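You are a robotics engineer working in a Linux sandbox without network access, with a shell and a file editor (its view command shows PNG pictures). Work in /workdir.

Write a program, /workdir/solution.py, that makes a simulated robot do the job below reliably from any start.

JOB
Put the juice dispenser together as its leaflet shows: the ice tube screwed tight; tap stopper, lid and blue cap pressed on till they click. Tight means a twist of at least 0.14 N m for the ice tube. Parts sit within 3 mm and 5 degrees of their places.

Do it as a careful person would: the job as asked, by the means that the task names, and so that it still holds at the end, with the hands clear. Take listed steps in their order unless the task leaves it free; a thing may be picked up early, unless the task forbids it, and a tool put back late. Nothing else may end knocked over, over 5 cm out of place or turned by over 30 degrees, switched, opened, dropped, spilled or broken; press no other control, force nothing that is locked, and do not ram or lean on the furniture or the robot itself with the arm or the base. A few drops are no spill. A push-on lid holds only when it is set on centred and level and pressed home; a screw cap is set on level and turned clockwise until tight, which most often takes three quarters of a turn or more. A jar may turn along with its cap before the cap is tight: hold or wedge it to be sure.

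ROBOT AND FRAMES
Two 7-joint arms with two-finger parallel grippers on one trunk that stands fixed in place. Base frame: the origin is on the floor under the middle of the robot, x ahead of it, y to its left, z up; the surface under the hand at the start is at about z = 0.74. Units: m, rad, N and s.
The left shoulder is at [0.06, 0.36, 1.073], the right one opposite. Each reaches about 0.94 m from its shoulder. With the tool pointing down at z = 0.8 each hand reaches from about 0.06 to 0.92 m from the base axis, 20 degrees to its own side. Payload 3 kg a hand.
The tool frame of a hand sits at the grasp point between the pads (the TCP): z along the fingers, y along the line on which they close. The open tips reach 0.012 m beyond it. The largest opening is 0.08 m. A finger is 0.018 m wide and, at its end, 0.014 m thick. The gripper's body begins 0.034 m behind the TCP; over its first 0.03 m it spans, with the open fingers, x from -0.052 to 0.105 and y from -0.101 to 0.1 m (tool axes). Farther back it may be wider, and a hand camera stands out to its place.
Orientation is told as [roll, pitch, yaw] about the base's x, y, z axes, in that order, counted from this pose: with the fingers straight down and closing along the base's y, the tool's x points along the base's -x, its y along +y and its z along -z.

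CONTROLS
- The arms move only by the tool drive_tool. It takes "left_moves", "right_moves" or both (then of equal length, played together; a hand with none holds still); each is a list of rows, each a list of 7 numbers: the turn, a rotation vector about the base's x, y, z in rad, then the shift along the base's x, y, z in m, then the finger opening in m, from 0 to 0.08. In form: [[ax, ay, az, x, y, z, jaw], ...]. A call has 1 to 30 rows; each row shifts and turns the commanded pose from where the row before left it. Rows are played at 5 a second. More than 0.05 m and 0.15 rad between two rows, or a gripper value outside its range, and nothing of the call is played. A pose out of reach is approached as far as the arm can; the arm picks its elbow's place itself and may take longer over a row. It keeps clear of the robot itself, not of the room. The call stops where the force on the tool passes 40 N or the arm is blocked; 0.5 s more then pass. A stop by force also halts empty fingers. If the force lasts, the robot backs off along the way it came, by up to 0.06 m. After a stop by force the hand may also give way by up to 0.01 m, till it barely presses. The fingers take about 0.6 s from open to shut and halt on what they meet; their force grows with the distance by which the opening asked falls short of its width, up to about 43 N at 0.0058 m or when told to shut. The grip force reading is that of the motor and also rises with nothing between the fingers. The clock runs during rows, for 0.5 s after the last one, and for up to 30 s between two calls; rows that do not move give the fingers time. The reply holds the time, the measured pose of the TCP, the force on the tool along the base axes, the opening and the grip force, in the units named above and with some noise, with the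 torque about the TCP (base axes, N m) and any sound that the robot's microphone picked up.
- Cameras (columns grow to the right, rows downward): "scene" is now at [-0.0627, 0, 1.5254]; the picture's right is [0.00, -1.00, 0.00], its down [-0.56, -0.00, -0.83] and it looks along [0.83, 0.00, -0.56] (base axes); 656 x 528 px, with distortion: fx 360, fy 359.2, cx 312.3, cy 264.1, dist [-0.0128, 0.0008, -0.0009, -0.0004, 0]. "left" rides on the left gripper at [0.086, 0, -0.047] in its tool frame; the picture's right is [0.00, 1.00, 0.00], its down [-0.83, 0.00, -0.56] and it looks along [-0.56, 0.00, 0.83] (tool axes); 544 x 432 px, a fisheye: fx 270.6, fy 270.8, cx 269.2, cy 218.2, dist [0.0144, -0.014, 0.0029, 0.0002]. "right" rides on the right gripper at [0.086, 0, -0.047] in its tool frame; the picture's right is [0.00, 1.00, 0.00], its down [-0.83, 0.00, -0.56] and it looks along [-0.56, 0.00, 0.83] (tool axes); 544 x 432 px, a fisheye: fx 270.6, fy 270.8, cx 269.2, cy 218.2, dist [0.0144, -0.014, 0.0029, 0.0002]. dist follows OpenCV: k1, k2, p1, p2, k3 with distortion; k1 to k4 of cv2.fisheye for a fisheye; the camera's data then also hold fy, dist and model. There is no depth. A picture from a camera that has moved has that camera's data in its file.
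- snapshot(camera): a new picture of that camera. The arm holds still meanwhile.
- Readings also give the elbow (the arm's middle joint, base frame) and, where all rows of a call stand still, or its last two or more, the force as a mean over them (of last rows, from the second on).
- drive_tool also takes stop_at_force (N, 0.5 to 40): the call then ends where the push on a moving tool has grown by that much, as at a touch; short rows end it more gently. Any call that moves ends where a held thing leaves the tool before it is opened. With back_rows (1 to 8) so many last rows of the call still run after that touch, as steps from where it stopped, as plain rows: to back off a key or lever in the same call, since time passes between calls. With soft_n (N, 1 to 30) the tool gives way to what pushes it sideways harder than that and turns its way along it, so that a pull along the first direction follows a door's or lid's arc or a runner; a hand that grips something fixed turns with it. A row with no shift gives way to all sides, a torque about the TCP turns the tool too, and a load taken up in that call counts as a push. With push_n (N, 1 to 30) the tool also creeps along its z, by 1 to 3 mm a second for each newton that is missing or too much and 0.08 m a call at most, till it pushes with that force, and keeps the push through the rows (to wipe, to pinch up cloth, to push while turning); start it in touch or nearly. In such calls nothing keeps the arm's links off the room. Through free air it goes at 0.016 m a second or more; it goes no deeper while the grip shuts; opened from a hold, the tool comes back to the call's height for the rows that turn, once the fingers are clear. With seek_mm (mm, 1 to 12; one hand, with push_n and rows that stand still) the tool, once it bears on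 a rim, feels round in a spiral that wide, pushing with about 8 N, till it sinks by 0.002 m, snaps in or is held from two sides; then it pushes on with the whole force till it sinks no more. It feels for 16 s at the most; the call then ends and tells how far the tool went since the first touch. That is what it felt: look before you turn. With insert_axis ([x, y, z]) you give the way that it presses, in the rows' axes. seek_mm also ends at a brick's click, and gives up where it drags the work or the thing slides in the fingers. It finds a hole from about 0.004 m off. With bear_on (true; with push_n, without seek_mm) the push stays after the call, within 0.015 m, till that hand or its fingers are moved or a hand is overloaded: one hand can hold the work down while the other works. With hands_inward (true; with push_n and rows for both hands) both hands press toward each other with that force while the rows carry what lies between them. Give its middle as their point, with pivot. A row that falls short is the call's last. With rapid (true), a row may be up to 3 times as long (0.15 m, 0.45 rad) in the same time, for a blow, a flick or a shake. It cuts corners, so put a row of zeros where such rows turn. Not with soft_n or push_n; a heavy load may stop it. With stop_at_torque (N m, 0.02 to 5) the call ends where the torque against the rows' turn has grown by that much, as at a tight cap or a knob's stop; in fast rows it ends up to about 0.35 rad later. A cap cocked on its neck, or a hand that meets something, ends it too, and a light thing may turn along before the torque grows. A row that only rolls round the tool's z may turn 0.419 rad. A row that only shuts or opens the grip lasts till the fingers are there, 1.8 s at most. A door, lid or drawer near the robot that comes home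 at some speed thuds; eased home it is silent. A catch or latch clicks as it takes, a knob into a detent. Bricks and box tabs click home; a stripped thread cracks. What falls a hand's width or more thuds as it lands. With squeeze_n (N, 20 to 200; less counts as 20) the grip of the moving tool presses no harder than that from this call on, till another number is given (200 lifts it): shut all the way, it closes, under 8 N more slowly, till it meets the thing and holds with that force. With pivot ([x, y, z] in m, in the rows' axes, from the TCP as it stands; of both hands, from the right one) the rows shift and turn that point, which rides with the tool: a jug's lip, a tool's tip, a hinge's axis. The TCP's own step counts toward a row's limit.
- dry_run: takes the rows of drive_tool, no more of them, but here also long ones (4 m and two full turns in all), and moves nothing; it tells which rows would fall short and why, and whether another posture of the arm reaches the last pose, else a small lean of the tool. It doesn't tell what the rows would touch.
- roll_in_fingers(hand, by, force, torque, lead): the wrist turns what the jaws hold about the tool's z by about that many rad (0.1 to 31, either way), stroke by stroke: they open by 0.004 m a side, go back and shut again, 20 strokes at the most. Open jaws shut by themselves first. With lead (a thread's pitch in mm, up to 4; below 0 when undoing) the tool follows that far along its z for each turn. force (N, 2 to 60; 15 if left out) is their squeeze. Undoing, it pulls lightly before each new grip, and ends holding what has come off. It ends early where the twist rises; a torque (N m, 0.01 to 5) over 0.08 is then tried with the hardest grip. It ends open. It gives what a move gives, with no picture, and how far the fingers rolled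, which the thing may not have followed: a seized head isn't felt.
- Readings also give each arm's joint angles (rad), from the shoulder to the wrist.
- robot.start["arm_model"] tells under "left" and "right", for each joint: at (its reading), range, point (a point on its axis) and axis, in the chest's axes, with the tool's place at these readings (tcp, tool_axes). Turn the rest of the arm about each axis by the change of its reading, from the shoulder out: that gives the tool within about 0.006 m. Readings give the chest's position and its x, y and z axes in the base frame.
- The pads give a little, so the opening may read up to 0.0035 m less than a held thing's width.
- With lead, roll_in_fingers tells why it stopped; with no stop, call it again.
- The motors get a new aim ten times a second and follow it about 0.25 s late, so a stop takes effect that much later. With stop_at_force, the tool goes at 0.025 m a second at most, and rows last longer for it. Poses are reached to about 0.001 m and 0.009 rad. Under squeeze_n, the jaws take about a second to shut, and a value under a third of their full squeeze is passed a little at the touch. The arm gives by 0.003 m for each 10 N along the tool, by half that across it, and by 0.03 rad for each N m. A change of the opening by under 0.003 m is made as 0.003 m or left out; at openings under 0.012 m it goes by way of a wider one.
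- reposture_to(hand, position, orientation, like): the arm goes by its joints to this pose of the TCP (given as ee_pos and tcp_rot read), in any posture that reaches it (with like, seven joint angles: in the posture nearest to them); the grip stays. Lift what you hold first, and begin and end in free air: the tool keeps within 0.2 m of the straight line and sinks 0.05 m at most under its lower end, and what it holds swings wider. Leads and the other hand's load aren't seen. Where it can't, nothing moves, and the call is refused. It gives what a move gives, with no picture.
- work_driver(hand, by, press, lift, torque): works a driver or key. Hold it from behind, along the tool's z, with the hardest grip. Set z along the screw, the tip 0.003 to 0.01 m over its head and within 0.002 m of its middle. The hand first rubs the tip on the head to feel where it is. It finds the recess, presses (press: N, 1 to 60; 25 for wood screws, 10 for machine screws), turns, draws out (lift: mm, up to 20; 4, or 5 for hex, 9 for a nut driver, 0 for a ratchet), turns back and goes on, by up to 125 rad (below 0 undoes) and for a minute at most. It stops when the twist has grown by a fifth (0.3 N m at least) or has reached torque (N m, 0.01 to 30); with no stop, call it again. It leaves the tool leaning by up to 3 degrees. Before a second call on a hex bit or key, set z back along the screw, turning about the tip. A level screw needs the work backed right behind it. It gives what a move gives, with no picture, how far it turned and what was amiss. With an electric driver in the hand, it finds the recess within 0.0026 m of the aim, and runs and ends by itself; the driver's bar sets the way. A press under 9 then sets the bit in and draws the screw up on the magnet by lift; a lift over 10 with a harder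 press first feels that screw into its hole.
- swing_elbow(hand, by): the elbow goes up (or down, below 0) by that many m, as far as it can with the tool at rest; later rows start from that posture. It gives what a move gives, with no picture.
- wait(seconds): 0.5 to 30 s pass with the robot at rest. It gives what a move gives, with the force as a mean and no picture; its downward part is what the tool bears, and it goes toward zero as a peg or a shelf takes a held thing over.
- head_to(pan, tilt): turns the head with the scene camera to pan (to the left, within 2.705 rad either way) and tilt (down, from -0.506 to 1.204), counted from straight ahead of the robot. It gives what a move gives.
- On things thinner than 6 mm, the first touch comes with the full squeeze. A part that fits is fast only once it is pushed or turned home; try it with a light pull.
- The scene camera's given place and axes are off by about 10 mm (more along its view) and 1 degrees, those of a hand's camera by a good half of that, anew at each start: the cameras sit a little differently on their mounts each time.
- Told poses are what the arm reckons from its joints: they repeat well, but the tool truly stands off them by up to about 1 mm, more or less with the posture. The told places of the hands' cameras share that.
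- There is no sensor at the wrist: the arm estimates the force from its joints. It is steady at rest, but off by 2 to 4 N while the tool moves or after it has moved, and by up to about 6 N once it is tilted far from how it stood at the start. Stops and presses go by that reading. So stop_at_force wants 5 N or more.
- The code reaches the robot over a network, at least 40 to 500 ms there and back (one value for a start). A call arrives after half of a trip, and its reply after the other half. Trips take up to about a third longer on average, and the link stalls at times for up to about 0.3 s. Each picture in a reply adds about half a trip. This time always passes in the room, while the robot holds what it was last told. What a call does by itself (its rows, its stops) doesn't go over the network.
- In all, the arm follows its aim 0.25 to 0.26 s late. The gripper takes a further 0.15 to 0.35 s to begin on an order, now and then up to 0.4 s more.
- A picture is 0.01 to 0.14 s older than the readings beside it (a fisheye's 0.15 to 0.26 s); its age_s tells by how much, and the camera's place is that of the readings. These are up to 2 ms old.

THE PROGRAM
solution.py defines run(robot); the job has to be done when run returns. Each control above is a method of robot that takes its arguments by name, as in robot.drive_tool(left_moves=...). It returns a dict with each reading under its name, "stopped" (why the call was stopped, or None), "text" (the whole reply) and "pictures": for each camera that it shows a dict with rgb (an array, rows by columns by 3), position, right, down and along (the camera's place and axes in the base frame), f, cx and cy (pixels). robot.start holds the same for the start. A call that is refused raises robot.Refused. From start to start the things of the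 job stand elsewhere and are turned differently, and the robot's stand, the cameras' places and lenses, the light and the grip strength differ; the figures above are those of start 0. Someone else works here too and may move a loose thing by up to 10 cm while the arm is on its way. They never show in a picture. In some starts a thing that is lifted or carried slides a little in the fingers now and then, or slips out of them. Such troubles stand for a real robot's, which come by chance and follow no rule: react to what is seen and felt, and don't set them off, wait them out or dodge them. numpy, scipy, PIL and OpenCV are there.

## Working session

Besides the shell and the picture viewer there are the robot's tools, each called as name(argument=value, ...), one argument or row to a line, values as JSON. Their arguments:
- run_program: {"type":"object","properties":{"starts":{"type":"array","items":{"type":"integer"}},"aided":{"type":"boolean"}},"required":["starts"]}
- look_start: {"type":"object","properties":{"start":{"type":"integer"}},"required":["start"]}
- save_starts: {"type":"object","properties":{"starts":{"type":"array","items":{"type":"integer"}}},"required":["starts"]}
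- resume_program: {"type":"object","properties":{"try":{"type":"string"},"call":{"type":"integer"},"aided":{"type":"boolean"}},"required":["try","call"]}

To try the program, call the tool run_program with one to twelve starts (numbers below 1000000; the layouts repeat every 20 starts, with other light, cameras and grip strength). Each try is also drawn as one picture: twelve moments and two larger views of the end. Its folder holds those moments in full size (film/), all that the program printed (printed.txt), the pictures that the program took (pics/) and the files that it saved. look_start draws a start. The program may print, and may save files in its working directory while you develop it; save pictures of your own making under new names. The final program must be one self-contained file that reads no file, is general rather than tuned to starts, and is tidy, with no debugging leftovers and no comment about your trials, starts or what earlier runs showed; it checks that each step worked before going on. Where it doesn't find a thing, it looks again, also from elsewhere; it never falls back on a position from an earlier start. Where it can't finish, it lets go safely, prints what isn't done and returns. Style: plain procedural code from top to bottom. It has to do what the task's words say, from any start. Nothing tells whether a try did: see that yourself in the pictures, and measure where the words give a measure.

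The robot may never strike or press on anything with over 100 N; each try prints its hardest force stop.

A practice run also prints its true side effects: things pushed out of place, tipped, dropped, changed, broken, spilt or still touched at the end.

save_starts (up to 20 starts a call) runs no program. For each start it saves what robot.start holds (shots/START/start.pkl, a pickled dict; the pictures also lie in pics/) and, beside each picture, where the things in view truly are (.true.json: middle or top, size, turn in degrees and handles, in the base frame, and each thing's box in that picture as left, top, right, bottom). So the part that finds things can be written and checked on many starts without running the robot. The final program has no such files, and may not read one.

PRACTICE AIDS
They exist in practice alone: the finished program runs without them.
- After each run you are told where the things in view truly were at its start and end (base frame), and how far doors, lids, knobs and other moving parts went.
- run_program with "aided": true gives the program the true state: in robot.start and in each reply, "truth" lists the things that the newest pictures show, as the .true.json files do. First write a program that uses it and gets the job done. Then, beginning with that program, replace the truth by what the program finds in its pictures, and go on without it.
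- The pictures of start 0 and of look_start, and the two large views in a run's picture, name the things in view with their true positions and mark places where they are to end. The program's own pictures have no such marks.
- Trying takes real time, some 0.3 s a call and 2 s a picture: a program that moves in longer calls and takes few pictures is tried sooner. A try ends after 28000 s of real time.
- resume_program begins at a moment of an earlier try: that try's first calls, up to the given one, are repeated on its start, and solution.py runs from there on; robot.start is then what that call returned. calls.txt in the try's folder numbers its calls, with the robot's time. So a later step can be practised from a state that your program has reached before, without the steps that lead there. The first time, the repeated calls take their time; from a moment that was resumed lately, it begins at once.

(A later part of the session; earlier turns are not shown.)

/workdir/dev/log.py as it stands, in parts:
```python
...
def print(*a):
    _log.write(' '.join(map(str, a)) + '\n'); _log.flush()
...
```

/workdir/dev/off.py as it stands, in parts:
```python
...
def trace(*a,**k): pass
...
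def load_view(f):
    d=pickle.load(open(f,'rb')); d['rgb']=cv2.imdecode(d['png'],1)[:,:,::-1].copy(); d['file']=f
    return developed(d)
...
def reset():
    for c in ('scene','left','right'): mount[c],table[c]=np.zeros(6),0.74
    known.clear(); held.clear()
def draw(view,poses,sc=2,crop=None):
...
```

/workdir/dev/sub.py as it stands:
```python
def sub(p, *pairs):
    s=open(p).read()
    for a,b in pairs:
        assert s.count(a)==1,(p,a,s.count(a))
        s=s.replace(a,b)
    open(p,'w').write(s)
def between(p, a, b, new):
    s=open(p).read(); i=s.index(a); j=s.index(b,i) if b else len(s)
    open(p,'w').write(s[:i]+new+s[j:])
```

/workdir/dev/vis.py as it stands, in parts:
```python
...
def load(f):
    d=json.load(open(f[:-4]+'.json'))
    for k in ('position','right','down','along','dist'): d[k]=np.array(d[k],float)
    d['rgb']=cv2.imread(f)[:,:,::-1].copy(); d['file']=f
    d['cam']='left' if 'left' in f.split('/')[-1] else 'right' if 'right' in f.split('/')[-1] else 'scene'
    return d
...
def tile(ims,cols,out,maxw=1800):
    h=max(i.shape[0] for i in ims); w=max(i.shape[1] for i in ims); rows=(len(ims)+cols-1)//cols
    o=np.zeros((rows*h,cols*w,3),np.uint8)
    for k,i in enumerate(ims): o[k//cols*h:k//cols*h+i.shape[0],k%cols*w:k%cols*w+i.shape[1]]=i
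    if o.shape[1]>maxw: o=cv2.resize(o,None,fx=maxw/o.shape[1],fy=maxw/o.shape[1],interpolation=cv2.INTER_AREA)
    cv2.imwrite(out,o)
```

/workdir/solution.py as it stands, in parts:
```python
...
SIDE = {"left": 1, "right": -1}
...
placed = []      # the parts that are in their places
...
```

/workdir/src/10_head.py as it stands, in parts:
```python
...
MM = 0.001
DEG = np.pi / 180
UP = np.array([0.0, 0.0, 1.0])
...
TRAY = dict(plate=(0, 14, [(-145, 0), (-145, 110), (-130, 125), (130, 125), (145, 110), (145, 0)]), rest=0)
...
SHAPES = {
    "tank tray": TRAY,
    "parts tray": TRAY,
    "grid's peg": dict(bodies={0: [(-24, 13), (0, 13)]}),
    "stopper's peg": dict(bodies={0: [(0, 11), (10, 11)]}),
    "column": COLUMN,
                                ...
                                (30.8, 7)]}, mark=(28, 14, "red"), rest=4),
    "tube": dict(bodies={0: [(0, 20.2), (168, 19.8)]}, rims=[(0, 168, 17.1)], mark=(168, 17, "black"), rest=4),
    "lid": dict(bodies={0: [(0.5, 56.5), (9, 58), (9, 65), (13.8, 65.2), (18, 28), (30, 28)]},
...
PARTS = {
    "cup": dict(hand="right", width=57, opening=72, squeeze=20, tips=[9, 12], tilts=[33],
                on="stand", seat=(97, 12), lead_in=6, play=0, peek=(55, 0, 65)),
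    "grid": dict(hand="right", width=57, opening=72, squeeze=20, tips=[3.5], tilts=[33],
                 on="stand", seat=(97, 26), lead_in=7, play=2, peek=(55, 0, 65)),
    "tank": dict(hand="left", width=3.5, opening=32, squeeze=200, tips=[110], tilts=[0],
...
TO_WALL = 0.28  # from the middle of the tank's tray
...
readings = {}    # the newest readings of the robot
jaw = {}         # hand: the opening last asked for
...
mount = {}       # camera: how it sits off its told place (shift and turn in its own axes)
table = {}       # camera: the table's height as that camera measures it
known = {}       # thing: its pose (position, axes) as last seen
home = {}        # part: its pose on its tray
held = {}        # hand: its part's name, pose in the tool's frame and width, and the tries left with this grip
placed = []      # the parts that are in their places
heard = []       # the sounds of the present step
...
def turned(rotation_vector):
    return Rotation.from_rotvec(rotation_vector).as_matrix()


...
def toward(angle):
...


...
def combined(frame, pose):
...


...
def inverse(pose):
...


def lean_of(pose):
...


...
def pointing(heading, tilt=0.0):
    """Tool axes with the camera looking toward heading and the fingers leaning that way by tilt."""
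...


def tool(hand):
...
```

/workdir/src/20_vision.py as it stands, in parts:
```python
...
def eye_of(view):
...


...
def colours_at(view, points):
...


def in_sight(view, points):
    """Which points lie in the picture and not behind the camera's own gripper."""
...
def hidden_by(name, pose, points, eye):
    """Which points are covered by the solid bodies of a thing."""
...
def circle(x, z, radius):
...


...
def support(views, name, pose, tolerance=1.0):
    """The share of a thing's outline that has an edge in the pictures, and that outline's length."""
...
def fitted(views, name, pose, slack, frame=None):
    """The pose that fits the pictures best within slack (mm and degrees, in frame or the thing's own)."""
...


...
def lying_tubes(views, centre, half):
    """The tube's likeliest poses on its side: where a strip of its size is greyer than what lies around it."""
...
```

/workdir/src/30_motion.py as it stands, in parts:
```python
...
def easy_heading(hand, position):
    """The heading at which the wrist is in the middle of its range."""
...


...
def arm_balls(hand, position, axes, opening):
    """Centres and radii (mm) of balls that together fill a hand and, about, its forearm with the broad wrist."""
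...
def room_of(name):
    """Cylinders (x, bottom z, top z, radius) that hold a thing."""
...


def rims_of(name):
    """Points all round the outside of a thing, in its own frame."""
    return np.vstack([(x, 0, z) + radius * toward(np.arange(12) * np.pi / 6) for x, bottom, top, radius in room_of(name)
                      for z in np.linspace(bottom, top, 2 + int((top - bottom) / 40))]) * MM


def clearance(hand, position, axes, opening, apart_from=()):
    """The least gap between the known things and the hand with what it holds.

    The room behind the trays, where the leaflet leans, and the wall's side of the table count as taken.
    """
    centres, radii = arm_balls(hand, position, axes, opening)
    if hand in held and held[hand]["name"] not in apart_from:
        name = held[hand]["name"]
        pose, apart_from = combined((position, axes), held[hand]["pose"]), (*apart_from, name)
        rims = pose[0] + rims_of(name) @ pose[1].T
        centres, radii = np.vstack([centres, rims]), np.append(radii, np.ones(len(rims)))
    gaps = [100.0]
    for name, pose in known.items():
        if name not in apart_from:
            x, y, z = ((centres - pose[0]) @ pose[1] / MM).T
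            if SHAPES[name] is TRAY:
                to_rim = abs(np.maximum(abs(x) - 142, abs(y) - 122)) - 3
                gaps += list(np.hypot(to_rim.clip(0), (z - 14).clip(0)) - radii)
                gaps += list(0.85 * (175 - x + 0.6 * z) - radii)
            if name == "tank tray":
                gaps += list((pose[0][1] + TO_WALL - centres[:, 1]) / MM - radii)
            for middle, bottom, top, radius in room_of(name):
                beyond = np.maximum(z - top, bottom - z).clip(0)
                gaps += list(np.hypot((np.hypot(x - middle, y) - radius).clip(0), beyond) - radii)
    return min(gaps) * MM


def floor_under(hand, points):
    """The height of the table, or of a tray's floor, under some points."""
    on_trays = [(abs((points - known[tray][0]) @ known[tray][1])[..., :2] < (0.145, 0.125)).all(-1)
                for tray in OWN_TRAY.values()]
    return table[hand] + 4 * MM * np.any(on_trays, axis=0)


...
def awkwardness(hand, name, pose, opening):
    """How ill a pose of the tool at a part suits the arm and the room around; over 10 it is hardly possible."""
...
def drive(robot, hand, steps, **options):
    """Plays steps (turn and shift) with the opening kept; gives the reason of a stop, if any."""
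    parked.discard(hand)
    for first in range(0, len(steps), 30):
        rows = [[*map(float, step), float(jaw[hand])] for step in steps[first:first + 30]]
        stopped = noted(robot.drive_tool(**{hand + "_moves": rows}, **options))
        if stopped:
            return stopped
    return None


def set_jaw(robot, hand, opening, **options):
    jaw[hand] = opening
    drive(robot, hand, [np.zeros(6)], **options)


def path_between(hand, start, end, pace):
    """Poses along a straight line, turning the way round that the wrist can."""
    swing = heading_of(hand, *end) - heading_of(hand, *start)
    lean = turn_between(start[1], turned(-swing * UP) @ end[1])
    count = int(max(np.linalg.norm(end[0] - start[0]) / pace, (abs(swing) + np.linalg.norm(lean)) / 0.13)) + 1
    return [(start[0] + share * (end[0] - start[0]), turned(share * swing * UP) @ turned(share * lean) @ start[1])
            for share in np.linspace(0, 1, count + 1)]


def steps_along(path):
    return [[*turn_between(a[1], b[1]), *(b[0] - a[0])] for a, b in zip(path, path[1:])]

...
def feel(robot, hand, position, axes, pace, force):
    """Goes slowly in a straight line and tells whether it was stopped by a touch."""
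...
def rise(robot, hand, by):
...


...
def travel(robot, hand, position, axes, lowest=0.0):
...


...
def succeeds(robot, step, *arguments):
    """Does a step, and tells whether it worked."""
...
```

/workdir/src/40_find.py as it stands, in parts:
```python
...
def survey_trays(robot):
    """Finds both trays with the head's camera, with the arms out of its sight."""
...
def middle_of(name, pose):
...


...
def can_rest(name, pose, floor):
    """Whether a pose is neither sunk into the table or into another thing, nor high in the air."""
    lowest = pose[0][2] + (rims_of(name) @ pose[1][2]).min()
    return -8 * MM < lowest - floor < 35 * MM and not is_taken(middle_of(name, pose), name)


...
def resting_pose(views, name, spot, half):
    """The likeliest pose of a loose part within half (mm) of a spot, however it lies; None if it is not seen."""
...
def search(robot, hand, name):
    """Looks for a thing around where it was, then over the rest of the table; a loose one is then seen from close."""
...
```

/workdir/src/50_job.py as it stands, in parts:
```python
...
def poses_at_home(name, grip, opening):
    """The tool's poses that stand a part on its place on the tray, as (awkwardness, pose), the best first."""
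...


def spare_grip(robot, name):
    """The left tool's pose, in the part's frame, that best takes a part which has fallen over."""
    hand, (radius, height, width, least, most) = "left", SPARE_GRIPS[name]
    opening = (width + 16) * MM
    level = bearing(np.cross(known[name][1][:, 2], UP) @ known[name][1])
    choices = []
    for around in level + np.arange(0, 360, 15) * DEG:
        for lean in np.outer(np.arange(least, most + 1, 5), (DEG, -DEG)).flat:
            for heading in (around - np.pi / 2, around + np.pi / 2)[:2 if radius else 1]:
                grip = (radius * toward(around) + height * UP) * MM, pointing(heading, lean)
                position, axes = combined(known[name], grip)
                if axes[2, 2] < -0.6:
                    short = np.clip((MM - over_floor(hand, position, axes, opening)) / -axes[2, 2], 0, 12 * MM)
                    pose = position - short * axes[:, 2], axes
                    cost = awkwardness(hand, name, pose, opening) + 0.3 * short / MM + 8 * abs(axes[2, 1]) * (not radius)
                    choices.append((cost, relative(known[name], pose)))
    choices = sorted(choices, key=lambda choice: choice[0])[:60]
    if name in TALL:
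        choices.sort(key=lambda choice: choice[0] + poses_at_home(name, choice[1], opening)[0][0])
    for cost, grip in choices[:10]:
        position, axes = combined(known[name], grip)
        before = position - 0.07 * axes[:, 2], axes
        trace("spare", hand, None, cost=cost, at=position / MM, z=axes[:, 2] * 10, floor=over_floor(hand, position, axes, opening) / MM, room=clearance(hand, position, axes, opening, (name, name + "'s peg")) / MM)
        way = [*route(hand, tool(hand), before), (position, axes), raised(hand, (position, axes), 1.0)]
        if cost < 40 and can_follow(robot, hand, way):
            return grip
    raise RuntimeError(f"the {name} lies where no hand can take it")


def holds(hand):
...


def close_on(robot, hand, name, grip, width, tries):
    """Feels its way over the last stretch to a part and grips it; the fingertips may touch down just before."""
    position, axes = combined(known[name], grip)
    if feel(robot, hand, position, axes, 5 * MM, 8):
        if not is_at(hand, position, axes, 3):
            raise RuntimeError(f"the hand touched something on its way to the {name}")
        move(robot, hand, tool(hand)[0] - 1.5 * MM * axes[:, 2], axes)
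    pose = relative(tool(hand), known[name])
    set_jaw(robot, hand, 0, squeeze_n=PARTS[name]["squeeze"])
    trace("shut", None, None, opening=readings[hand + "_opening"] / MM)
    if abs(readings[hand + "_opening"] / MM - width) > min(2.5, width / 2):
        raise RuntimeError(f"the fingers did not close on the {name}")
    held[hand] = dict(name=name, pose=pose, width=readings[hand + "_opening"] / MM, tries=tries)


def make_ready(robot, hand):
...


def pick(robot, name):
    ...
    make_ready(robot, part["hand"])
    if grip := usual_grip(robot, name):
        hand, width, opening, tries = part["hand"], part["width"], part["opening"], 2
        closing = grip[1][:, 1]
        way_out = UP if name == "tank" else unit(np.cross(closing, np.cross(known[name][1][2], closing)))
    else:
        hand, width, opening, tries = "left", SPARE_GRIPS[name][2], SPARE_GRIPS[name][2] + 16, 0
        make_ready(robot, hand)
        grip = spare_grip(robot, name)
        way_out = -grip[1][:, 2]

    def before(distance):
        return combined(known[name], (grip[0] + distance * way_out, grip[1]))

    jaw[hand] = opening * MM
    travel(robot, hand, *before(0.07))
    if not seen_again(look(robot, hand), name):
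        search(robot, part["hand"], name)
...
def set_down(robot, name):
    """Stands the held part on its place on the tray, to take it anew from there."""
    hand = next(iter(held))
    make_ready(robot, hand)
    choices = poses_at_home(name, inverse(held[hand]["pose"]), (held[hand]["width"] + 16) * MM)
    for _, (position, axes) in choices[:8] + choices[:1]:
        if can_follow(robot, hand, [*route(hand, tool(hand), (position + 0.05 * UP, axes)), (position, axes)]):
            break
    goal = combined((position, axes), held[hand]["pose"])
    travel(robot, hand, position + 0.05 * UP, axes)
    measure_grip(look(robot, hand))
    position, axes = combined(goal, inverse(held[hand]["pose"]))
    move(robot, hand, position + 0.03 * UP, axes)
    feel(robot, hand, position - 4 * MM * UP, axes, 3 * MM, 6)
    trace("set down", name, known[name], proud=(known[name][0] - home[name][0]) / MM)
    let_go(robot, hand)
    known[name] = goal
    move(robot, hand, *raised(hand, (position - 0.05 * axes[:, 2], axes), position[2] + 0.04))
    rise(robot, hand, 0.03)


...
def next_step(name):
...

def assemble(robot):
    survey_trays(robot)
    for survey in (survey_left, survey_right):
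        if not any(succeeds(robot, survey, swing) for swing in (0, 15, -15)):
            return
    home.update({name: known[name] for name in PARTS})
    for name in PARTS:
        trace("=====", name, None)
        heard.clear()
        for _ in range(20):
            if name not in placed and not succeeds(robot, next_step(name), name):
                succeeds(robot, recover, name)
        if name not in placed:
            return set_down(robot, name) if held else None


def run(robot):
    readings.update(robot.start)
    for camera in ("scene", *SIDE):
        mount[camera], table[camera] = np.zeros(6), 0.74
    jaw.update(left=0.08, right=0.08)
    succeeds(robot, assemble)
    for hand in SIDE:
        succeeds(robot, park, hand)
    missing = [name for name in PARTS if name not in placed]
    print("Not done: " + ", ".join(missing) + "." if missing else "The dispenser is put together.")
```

View /workdir/dev/a.png

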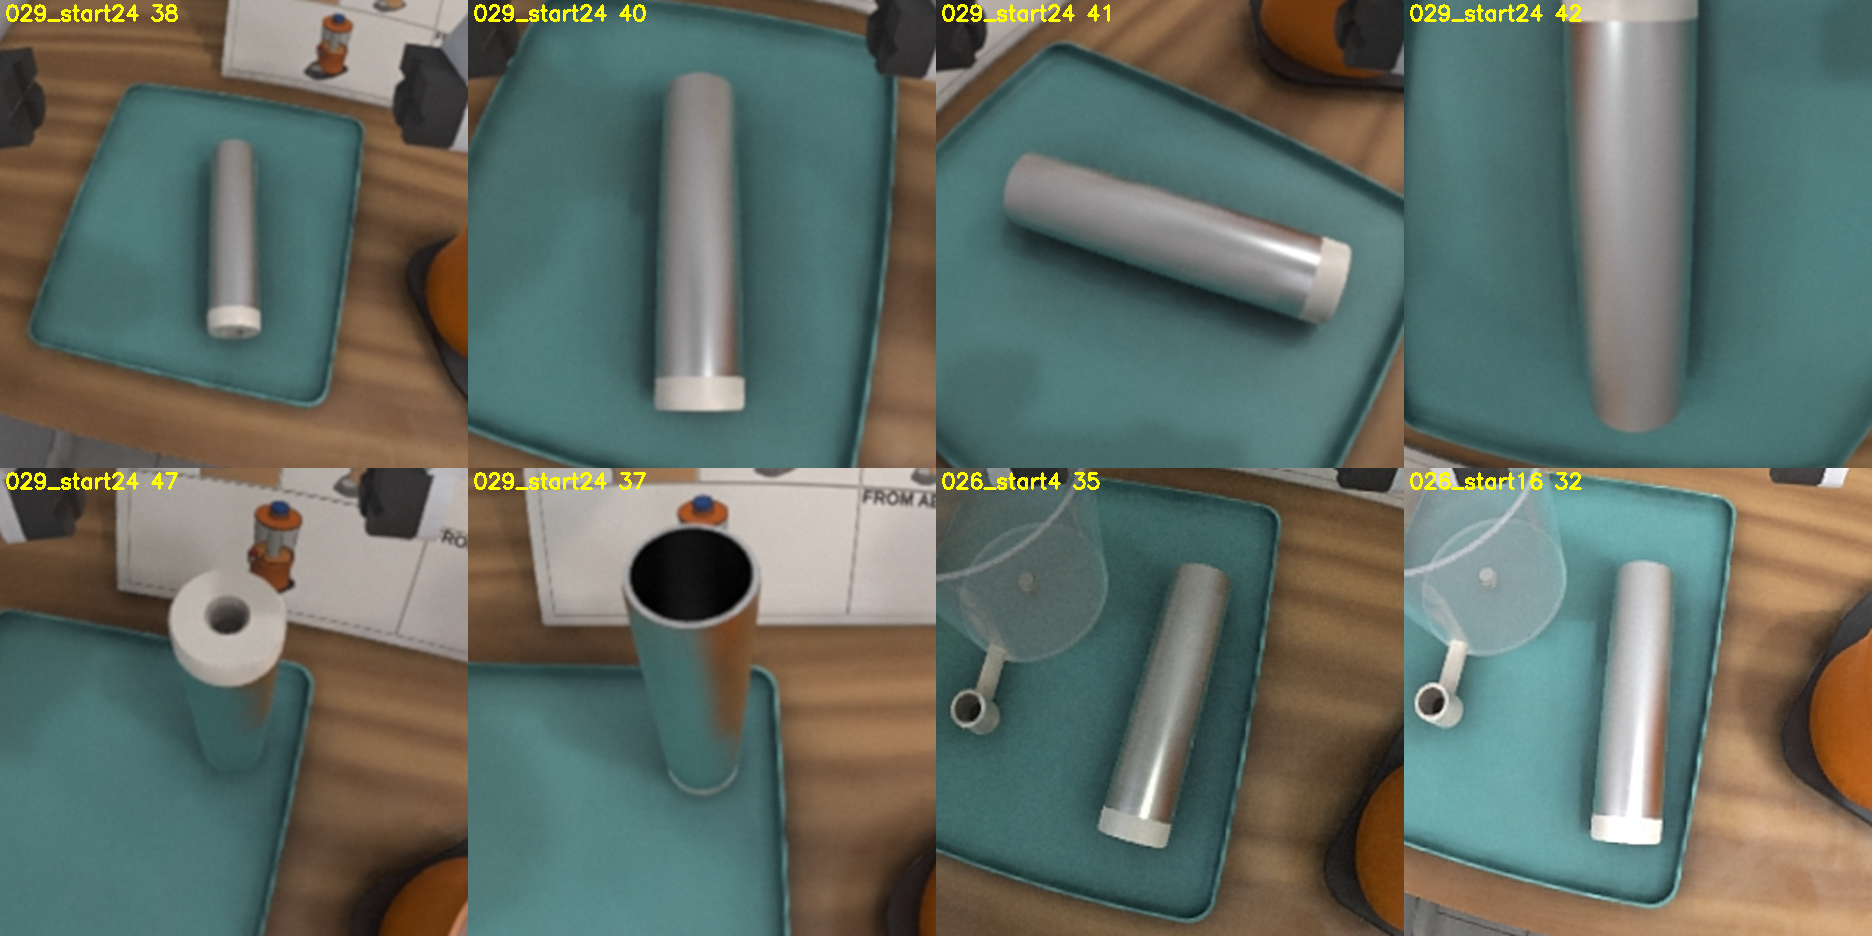

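```bash
cd /workdir && cat > dev/t15.py <<'E'
import sys; sys.path.insert(0,'dev')
from off import *
import off
CASES=[('029_start24',(40,41)),('029_start24',(38,39)),('028_start24',(45,46)),('026_start4',(35,36)),('026_start16',(32,33))]
for run,idx in CASES:
    vs=[load_view(f'runs/{run}/view{i:03d}.pkl') for i in idx]
    reset(); mount.update(vs[0]['mount']); table.update(vs[0]['table']); known.update(vs[0]['known']); known.pop('tube',None)
    e=[e for v in vs for e in v['truth'] if e['name']=='ice tube'][0]; c=np.array(e['centre'])
    SHAPES['tube']=dict(bodies={0: [(0, 20.2), (168, 19.8)]}, rims=[(0, 168, 17.1)], mark=(168, 17, "black"), rest=4)
    st=lying_tubes(vs,np.array([*c[:2],0.764]),0.16)[0]
    p=fitted(vs,'tube',st,(10,10,10,20,20,0),(middle_of('tube',st),st[1])); p=fitted(vs,'tube',p,(3,3,3,6,6,0))
    q=combined(p,(0.168*UP,turned([np.pi,0,0])))
    out=[]
    for h in (12,13,14,15,16):
      for r in (20.5,21,21.5):
        SHAPES['tube']=dict(bodies={0: [(0, r),(h,r),(h,19.8), (168, 19.8)]}, rims=[(0, 168, 17.1),(0,0,6.3)], mark=(168, 17, "black"), rest=4)
        s=[support(vs,'tube',fitted(vs,'tube',x,(2,2,2,2,2,0)))[0] for x in (p,q)]
        out.append((max(s),h,r,min(s)))
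    print(run,np.round(sorted(out)[::-1][:5],2).tolist())
E
python3 dev/t15.py
```

```text
029_start24 [[0.82, 14.0, 20.5, 0.75], [0.79, 14.0, 21.0, 0.74], [0.79, 15.0, 20.5, 0.74], [0.77, 14.0, 21.5, 0.73], [0.77, 13.0, 20.5, 0.75]]
029_start24 [[0.73, 15.0, 20.5, 0.7], [0.73, 14.0, 20.5, 0.71], [0.71, 16.0, 20.5, 0.7], [0.71, 15.0, 21.0, 0.7], [0.71, 14.0, 21.0, 0.7]]
028_start24 [[0.81, 14.0, 20.5, 0.74], [0.79, 14.0, 21.0, 0.73], [0.78, 15.0, 20.5, 0.74], [0.78, 14.0, 21.5, 0.73], [0.76, 15.0, 21.0, 0.73]]
026_start4 [[0.85, 14.0, 20.5, 0.76], [0.84, 13.0, 20.5, 0.76], [0.83, 14.0, 21.0, 0.75], [0.83, 13.0, 21.0, 0.74], [0.82, 14.0, 21.5, 0.73]]
026_start16 [[0.84, 14.0, 20.5, 0.76], [0.83, 14.0, 21.0, 0.74], [0.82, 13.0, 20.5, 0.75], [0.81, 15.0, 20.5, 0.75], [0.81, 14.0, 21.5, 0.74]]
```

```bash
cd /workdir && python3 - <<'E'
exec(open('dev/sub.py').read())
sub('src/10_head.py',('''    "tube": dict(bodies={0: [(0, 20.2), (168, 19.8)]}, rims=[(0, 168, 17.1)], mark=(168, 17, "black"), rest=4),''',
'''    "tube": dict(bodies={0: [(0, 20.5), (14, 20.5), (14, 19.9), (168, 19.8)]}, rims=[(0, 168, 17.1), (0, 0, 6.5)],
                 mark=(168, 17, "black"), rest=4),'''))
E
cat > dev/t15.py <<'E'
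import sys; sys.path.insert(0,'dev')
from off import *
import off
CASES=[('029_start24',(40,41)),('029_start24',(38,39)),('028_start24',(45,46)),('028_start24',(43,44)),('026_start4',(35,36)),('026_start16',(32,33)),('029_start24',(47,48)),('029_start24',(45,46)),('029_start24',(5,6))]
ims=[]
for run,idx in CASES:
    vs=[load_view(f'runs/{run}/view{i:03d}.pkl') for i in idx]
    reset(); mount.update(vs[0]['mount']); table.update(vs[0]['table']); known.update(vs[0]['known']); known.pop('tube',None)
    known.setdefault('tank',(np.zeros(3),np.eye(3)))
    e=[e for v in vs for e in v['truth'] if e['name']=='ice tube'][0]; c=np.array(e['centre'])
    p=resting_pose(vs,'tube',c+[0.01,0.01,0],60)
    if p is None: print(run,idx,None); continue
    q=combined(p,(0.168*UP,turned([np.pi,0,0])))
    def white(x):
        ring=x[0]+circle(0,7,20.5)*MM@x[1].T
        vals=np.concatenate([colours_at(v,ring[None])[0].min(-1)[in_sight(v,ring)&~hidden_by('tube',x,ring+0.03*(ring-ring.mean(0)),eye_of(v)[0])] for v in vs])
        return np.percentile(vals,[30,50]) if len(vals) else None
    print(run,idx,e['tilt'],'%.0f'%(lean_of(p)/DEG),(middle_of('tube',p)-c)/MM,[round(support(vs,'tube',x)[0],2) for x in (p,q)],[white(x) for x in (p,q)])
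    im=draw(vs[0],{'tube':p},3,30); ims.append(cv2.resize(im,None,fx=min(1,400/max(im.shape)),fy=min(1,400/max(im.shape))))
tile(ims,5,'dev/a.png')
E
python3 dev/t15.py
```

```text
029_start24 (40, 41) 90 90 [-1.3  -0.03 -0.61] [np.float64(0.82), np.float64(0.71)] [array([177.17, 199.54]), array([138.4 , 161.86])]
029_start24 (38, 39) 90 90 [-0.45 -1.36 -2.5 ] [np.float64(0.73), np.float64(0.69)] [array([181.16, 204.56]), array([140.3 , 157.96])]
028_start24 (45, 46) 90 90 [-1.39 -0.01 -0.91] [np.float64(0.82), np.float64(0.71)] [array([176.27, 203.19]), array([139.14, 167.18])]
028_start24 (43, 44) 90 89 [ 0.58 -1.33 -4.91] [np.float64(0.76), np.float64(0.69)] [array([180.15, 208.21]), array([144.81, 159.59])]
026_start4 (35, 36) 90 90 [-0.15 -0.07 -1.42] [np.float64(0.86), np.float64(0.75)] [array([173.59, 193.92]), array([127.68, 148.46])]
026_start16 (32, 33) 90 91 [ 0.02 -0.09 -0.73] [np.float64(0.84), np.float64(0.75)] [array([199.56, 231.82]), array([157.3, 184.6])]
029_start24 (47, 48) 180 179 [-0.18  0.52 -1.4 ] [np.float64(0.62), np.float64(0.52)] [array([182.32, 192.83]), array([117.69, 120.02])]
029_start24 (45, 46) 180 179 [-0.49  0.04 -0.62] [np.float64(0.69), np.float64(0.54)] [array([179.14, 188.71]), array([121.32, 123.92])]
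029_start24 (5, 6) 0 0 [ 0.   -1.2  -2.29] [np.float64(0.71), np.float64(0.57)] [array([138.21, 148.37]), array([137.44, 148.16])]
```

View /workdir/dev/a.png

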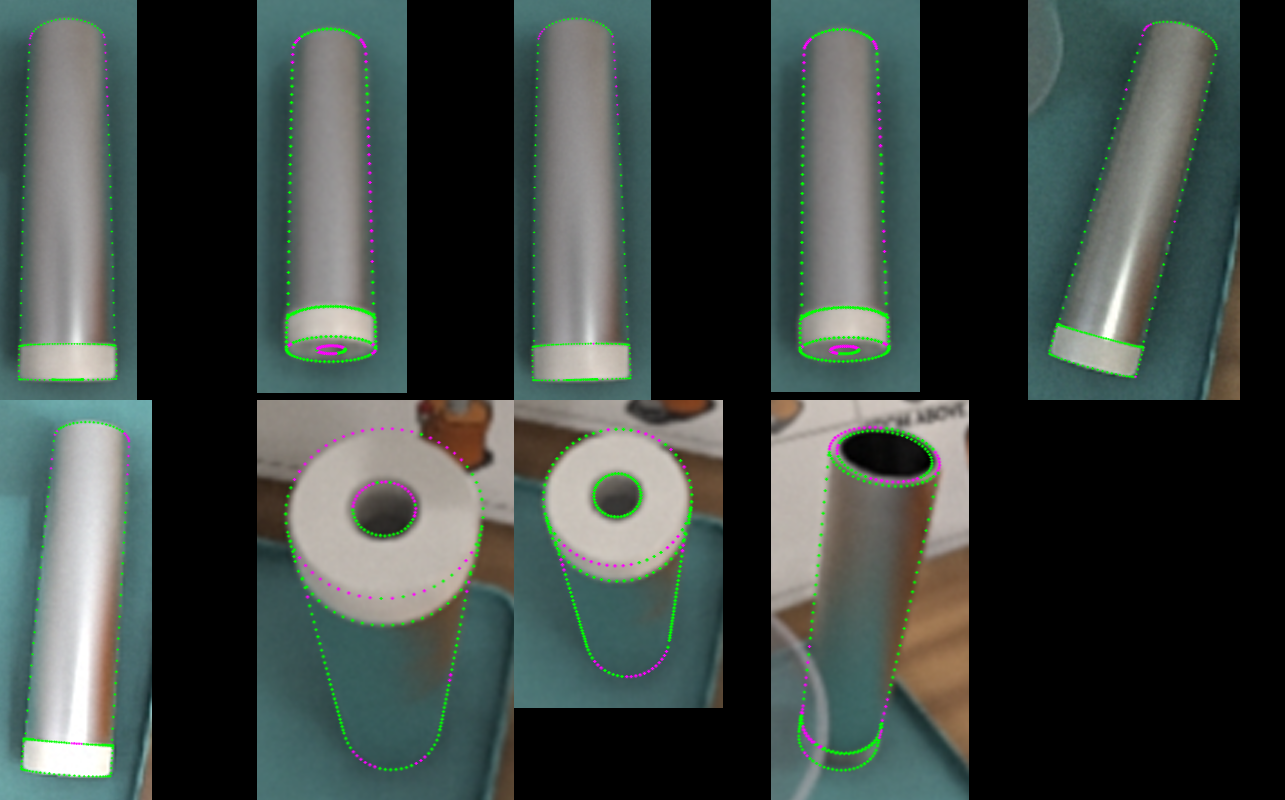

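```bash
cd /workdir && python3 - <<'E'
exec(open('dev/sub.py').read())
sub('src/10_head.py',('(0, 0, 6.5)]','(0, 0, 7)]'),
 ("held = {}        # hand: its part's name, pose in the tool's frame and width, and the tries left with this grip",
  "held = {}        # hand: its part's name, pose in the tool's frame and width, where it was taken, and the tries left"))
between('src/30_motion.py','def clearance(','def floor_under(','''def gap_to_things(centres, radii, apart_from):
    """The least gap between some balls and the known things.

    The room behind the trays, where the leaflet leans, and the wall's side of the table count as taken.
    """
    gaps = [100.0]
    for name, pose in known.items():
        if name not in apart_from:
            x, y, z = ((centres - pose[0]) @ pose[1] / MM).T
            if SHAPES[name] is TRAY:
                to_rim = abs(np.maximum(abs(x) - 142, abs(y) - 122)) - 3
                gaps += list(np.hypot(to_rim.clip(0), (z - 14).clip(0)) - radii)
                gaps += list(0.85 * (175 - x + 0.6 * z) - radii)
            if name == "tank tray":
                gaps += list((pose[0][1] + TO_WALL - centres[:, 1]) / MM - radii)
            for middle, bottom, top, radius in room_of(name):
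                beyond = np.maximum(z - top, bottom - z).clip(0)
                gaps += list(np.hypot((np.hypot(x - middle, y) - radius).clip(0), beyond) - radii)
    return min(gaps) * MM


def clearance(hand, position, axes, opening, apart_from=()):
    """The least gap between the known things and the hand with what it holds."""
    centres, radii = arm_balls(hand, position, axes, opening)
    if hand in held and held[hand]["name"] not in apart_from:
        name = held[hand]["name"]
        rims = rims_of(name, combined((position, axes), held[hand]["pose"]))
        centres, radii, apart_from = np.vstack([centres, rims]), np.append(radii, [1] * len(rims)), (*apart_from, name)
    return gap_to_things(centres, radii, apart_from)


''')
between('src/30_motion.py','def rims_of(','def gap_to_things(','''def rims_of(name, pose=(np.zeros(3), np.eye(3))):
    """Points all round the outside of a thing."""
    rims = [(x, 0, z) + radius * toward(np.arange(12) * np.pi / 6) for x, bottom, top, radius in room_of(name)
            for z in np.linspace(bottom, top, 2 + int((top - bottom) / 40))]
    return pose[0] + np.vstack(rims) * MM @ pose[1].T


''')
sub('src/40_find.py',('''    lowest = pose[0][2] + (rims_of(name) @ pose[1][2]).min()
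    return -8 * MM < lowest - floor < 35 * MM and''','''    return -8 * MM < rims_of(name, pose)[:, 2].min() - floor < 35 * MM and'''))
sub('src/50_job.py',
('''    """The left tool's pose, in the part's frame, that best takes a part which has fallen over."""''',
 '''    """The left tool's pose, in the part's frame, that best takes a part which has fallen over; None if none does."""'''),
('''    raise RuntimeError(f"the {name} lies where no hand can take it")
''','''    return None


def drag_free(robot, name):
    """Drags a part that no hand can get round into the open, under the light push of the shut fingertips."""
    hand, rims = PARTS[name]["hand"], rims_of(name, known[name])
    top = rims[rims[:, 2] > rims[:, 2].max() - 2 * MM].mean(0) + 12 * MM * UP
    shift = max(0.05 * toward(np.arange(0, 360, 15) * DEG),
                key=lambda shift: sum(gap_to_things(rims + share * shift, 0, [name]) ** 0.5 for share in (0.2, 0.5, 1)))
    poses = [(top, pointing(easy_heading(hand, top) + swing * DEG)) for swing in range(-120, 121, 15)]
    position, axes = min(poses, key=lambda pose: awkwardness(hand, name, pose, 0))
    make_ready(robot, hand)
    jaw[hand] = 0.0
    travel(robot, hand, position + 0.03 * UP, axes)
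    if feel(robot, hand, position - 0.025 * UP, axes, 3 * MM, 5):
        drive(robot, hand, [[0, 0, 0, *shift / 12]] * 12, push_n=6)
    rise(robot, hand, 0.06)
    search(robot, hand, name)
'''),
('''        grip = spare_grip(robot, name)
''','''        if not (grip := spare_grip(robot, name)):
            return drag_free(robot, name)
'''),
('''width=readings[hand + "_opening"] / MM, tries=tries)''','''width=readings[hand + "_opening"] / MM, taken=tool(hand), tries=tries)'''),
('''    """Stands the held part on its place on the tray, to take it anew from there."""''',
 '''    """Stands the held part on its place on the tray; one that is held by its underside goes back where it lay."""'''),
('''    choices = poses_at_home(name, inverse(held[hand]["pose"]), (held[hand]["width"] + 16) * MM)
''','''    choices = [(0, held[hand]["taken"])]
    if hand == PARTS[name]["hand"]:
        choices = poses_at_home(name, inverse(held[hand]["pose"]), (held[hand]["width"] + 16) * MM)
'''),
)
between('src/50_job.py','def assemble(','def run(','''def see_through(robot, name):
    """Takes a part's steps till it is in its place, and recovers from trouble; in the end it lays down what it holds."""
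    heard.clear()
    troubles = 0
    for _ in range(24):
        step = next_step(name) if troubles < 8 else set_down if held else None
        if name in placed or not step:
            break
        if not succeeds(robot, step, name):
            troubles += 1 if succeeds(robot, recover, name) else 3
    return name in placed


def assemble(robot):
    survey_trays(robot)
    for survey in (survey_left, survey_right):
        if not any(succeeds(robot, survey, swing) for swing in (0, 15, -15)):
            return
    home.update({name: known[name] for name in PARTS})
    for name in PARTS:
        trace("=====", name, None)
        if not see_through(robot, name):
            return


''')
E
cat dev/sub.py; grep -n "0.5 for share" src/50_job.py; sed -n 190,200p runs/029_start36/calls.txt | cut -c1-150
```

```text
def sub(p, *pairs):
    s=open(p).read()
    for a,b in pairs:
        assert s.count(a)==1,(p,a,s.count(a))
        s=s.replace(a,b)
    open(p,'w').write(s)
def between(p, a, b, new):
    s=open(p).read(); i=s.index(a); j=s.index(b,i) if b else len(s)
    open(p,'w').write(s[:i]+new+s[j:])
156:                key=lambda shift: sum(gap_to_things(rims + share * shift, 0, [name]) ** 0.5 for share in (0.2, 0.5, 1)))
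190 354.1 s drive_tool
191 355.2 s wait
192 355.3 s snapshot
193 374.6 s drive_tool
194 376.3 s wait
195 378.2 s drive_tool
196 379.3 s wait
197 379.4 s snapshot
198 382.4 s drive_tool
199 383.4 s wait
200 383.5 s snapshot
```

```bash
cd /workdir && python3 - <<'E'
exec(open('dev/sub.py').read())
sub('src/50_job.py',
('''    shift = max(0.05 * toward(np.arange(0, 360, 15) * DEG),
                key=lambda shift: sum(gap_to_things(rims + share * shift, 0, [name]) ** 0.5 for share in (0.2, 0.5, 1)))
''','''
    def openness(shift):
        return np.prod([max(gap_to_things(rims + share * shift, 0, [name]), MM / 4) for share in (0.2, 0.4, 0.7, 1)])

    shift = max(0.05 * toward(np.arange(0, 360, 15) * DEG), key=openness)
'''))
E
cat > dev/lab4.py <<'E'

# ---- lab: goes on from a saved view of an earlier try
def assemble(robot):
    v = _pickle.load(open(VIEW, 'rb'))
    known.update(v['known']); mount.update(v['mount']); table.update(v['table']); placed.extend(PLACED); held.update(v['held'])
    home.update(_pickle.load(open(VIEW[:-7] + '011.pkl', 'rb'))['known'])
    robot.start.update({'left_joint angles': [0.25, 0.003, 0.093, 2.19, 0.0, 0.946, 0.34], 'right_joint angles': [0.141, 0.134, 0.086, 1.768, -0.012, 1.241, 0.229]})
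    for h in SIDE: jaw[h] = 0.0 if h in held else readings[h + '_opening']
    for name in PARTS:
        trace("=====", name, None)
        if not see_through(robot, name):
            return
E
cat > dev/mk4.sh <<'E'
#!/bin/sh
# usage: mk4.sh run view n_placed
cd /workdir; ( cat src/*.py dev/log.py; python3 - "$@" <<'P'
import sys,pickle,base64
run,view,n=sys.argv[1],int(sys.argv[2]),int(sys.argv[3])
def get(i):
    d=pickle.load(open(f'runs/{run}/view{i:03d}.pkl','rb')); return {k:d[k] for k in ('known','mount','table','held')}
print('import base64 as _b\n_S = _pickle.loads(_b.b64decode(%r))'%base64.b64encode(pickle.dumps((get(view),get(11)))))
print('PLACED = list(PARTS)[:%d]'%n)
s=open('dev/lab4.py').read().replace("_pickle.load(open(VIEW, 'rb'))","_S[0]").replace("_pickle.load(open(VIEW[:-7] + '011.pkl', 'rb'))","_S[1]")
print(s)
P
) > solution.py; python3 -m py_compile solution.py
E
sh dev/mk4.sh 029_start36 44 3; grep -n "view 44" runs/029_start36/trace.txt; sed -n 218,225p runs/029_start36/calls.txt
```

```text
136:[view 44 right t=490 call 224]
218 465.9 s wait
219 466.1 s snapshot
220 485.9 s drive_tool
221 487.6 s wait
222 489.3 s drive_tool
223 490.4 s wait
224 490.5 s snapshot
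225 493.4 s drive_tool
```

resume_program(
  try="029_start36",
  call=223,
  aided=true,
)

```text
start 36: the program ran to its end; ended at 2327 s after 542 calls; force stops 0; side effects: none; picture: runs/030_start36/film.png
truly, at the start (base frame, m): dispenser stand middle [0.498, 0.131, 0.808], turned 65.0 degrees; drip cup middle [0.407, -0.089, 0.754], turned -90.0 degrees; drip grid middle [0.409, -0.184, 0.773], turned -90.0 degrees; dispenser tank middle [0.497, 0.436, 0.811], turned -90.0 degrees; tap stopper middle [0.477, -0.149, 0.759], turned -90.0 degrees; ice tube middle [0.56, 0.316, 0.828], turned -90.0 degrees; dispenser lid middle [0.565, -0.106, 0.759], turned -90.0 degrees; ice tube cap middle [0.527, -0.229, 0.753], turned -90.0 degrees; dispenser parts tray middle [0.497, -0.154, 0.754], turned -90.0 degrees; dispenser leaflet middle [0.801, 0.078, 0.873], turned -95.0 degrees; dispenser tank tray middle [0.475, 0.397, 0.747], turned -90.0 degrees; ripe mango bottle middle [0.585, -0.56, 0.814], turned -40.0 degrees
truly, at the end (base frame, m): dispenser stand middle [0.476, 0.135, 0.808], turned -69.0 degrees; drip cup middle [0.366, -0.064, 0.754], turned -128.0 degrees; drip grid middle [0.444, -0.15, 0.761], turned -70.0 degrees; dispenser tank middle [0.487, 0.139, 0.912], turned -69.0 degrees; tap stopper middle [0.589, 0.017, 0.758], turned -92.0 degrees; ice tube middle [0.56, 0.316, 0.828], turned -90.0 degrees; dispenser lid middle [0.554, -0.057, 0.759], turned -73.0 degrees; ice tube cap middle [0.55, -0.186, 0.753], turned -74.0 degrees; dispenser tank tray middle [0.475, 0.397, 0.747], turned -90.0 degrees; ripe mango bottle middle [0.585, -0.56, 0.814], turned -40.0 degrees; green mango bottle middle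 [0.585, -0.645, 0.814], turned -15.0 degrees
Trouble: the right hand was stopped: stopped in row 4 (right hand): the arm was blocked (forearm on something outside); the commanded pose is now the measured one
Not done: stopper, tube, lid, cap.
```

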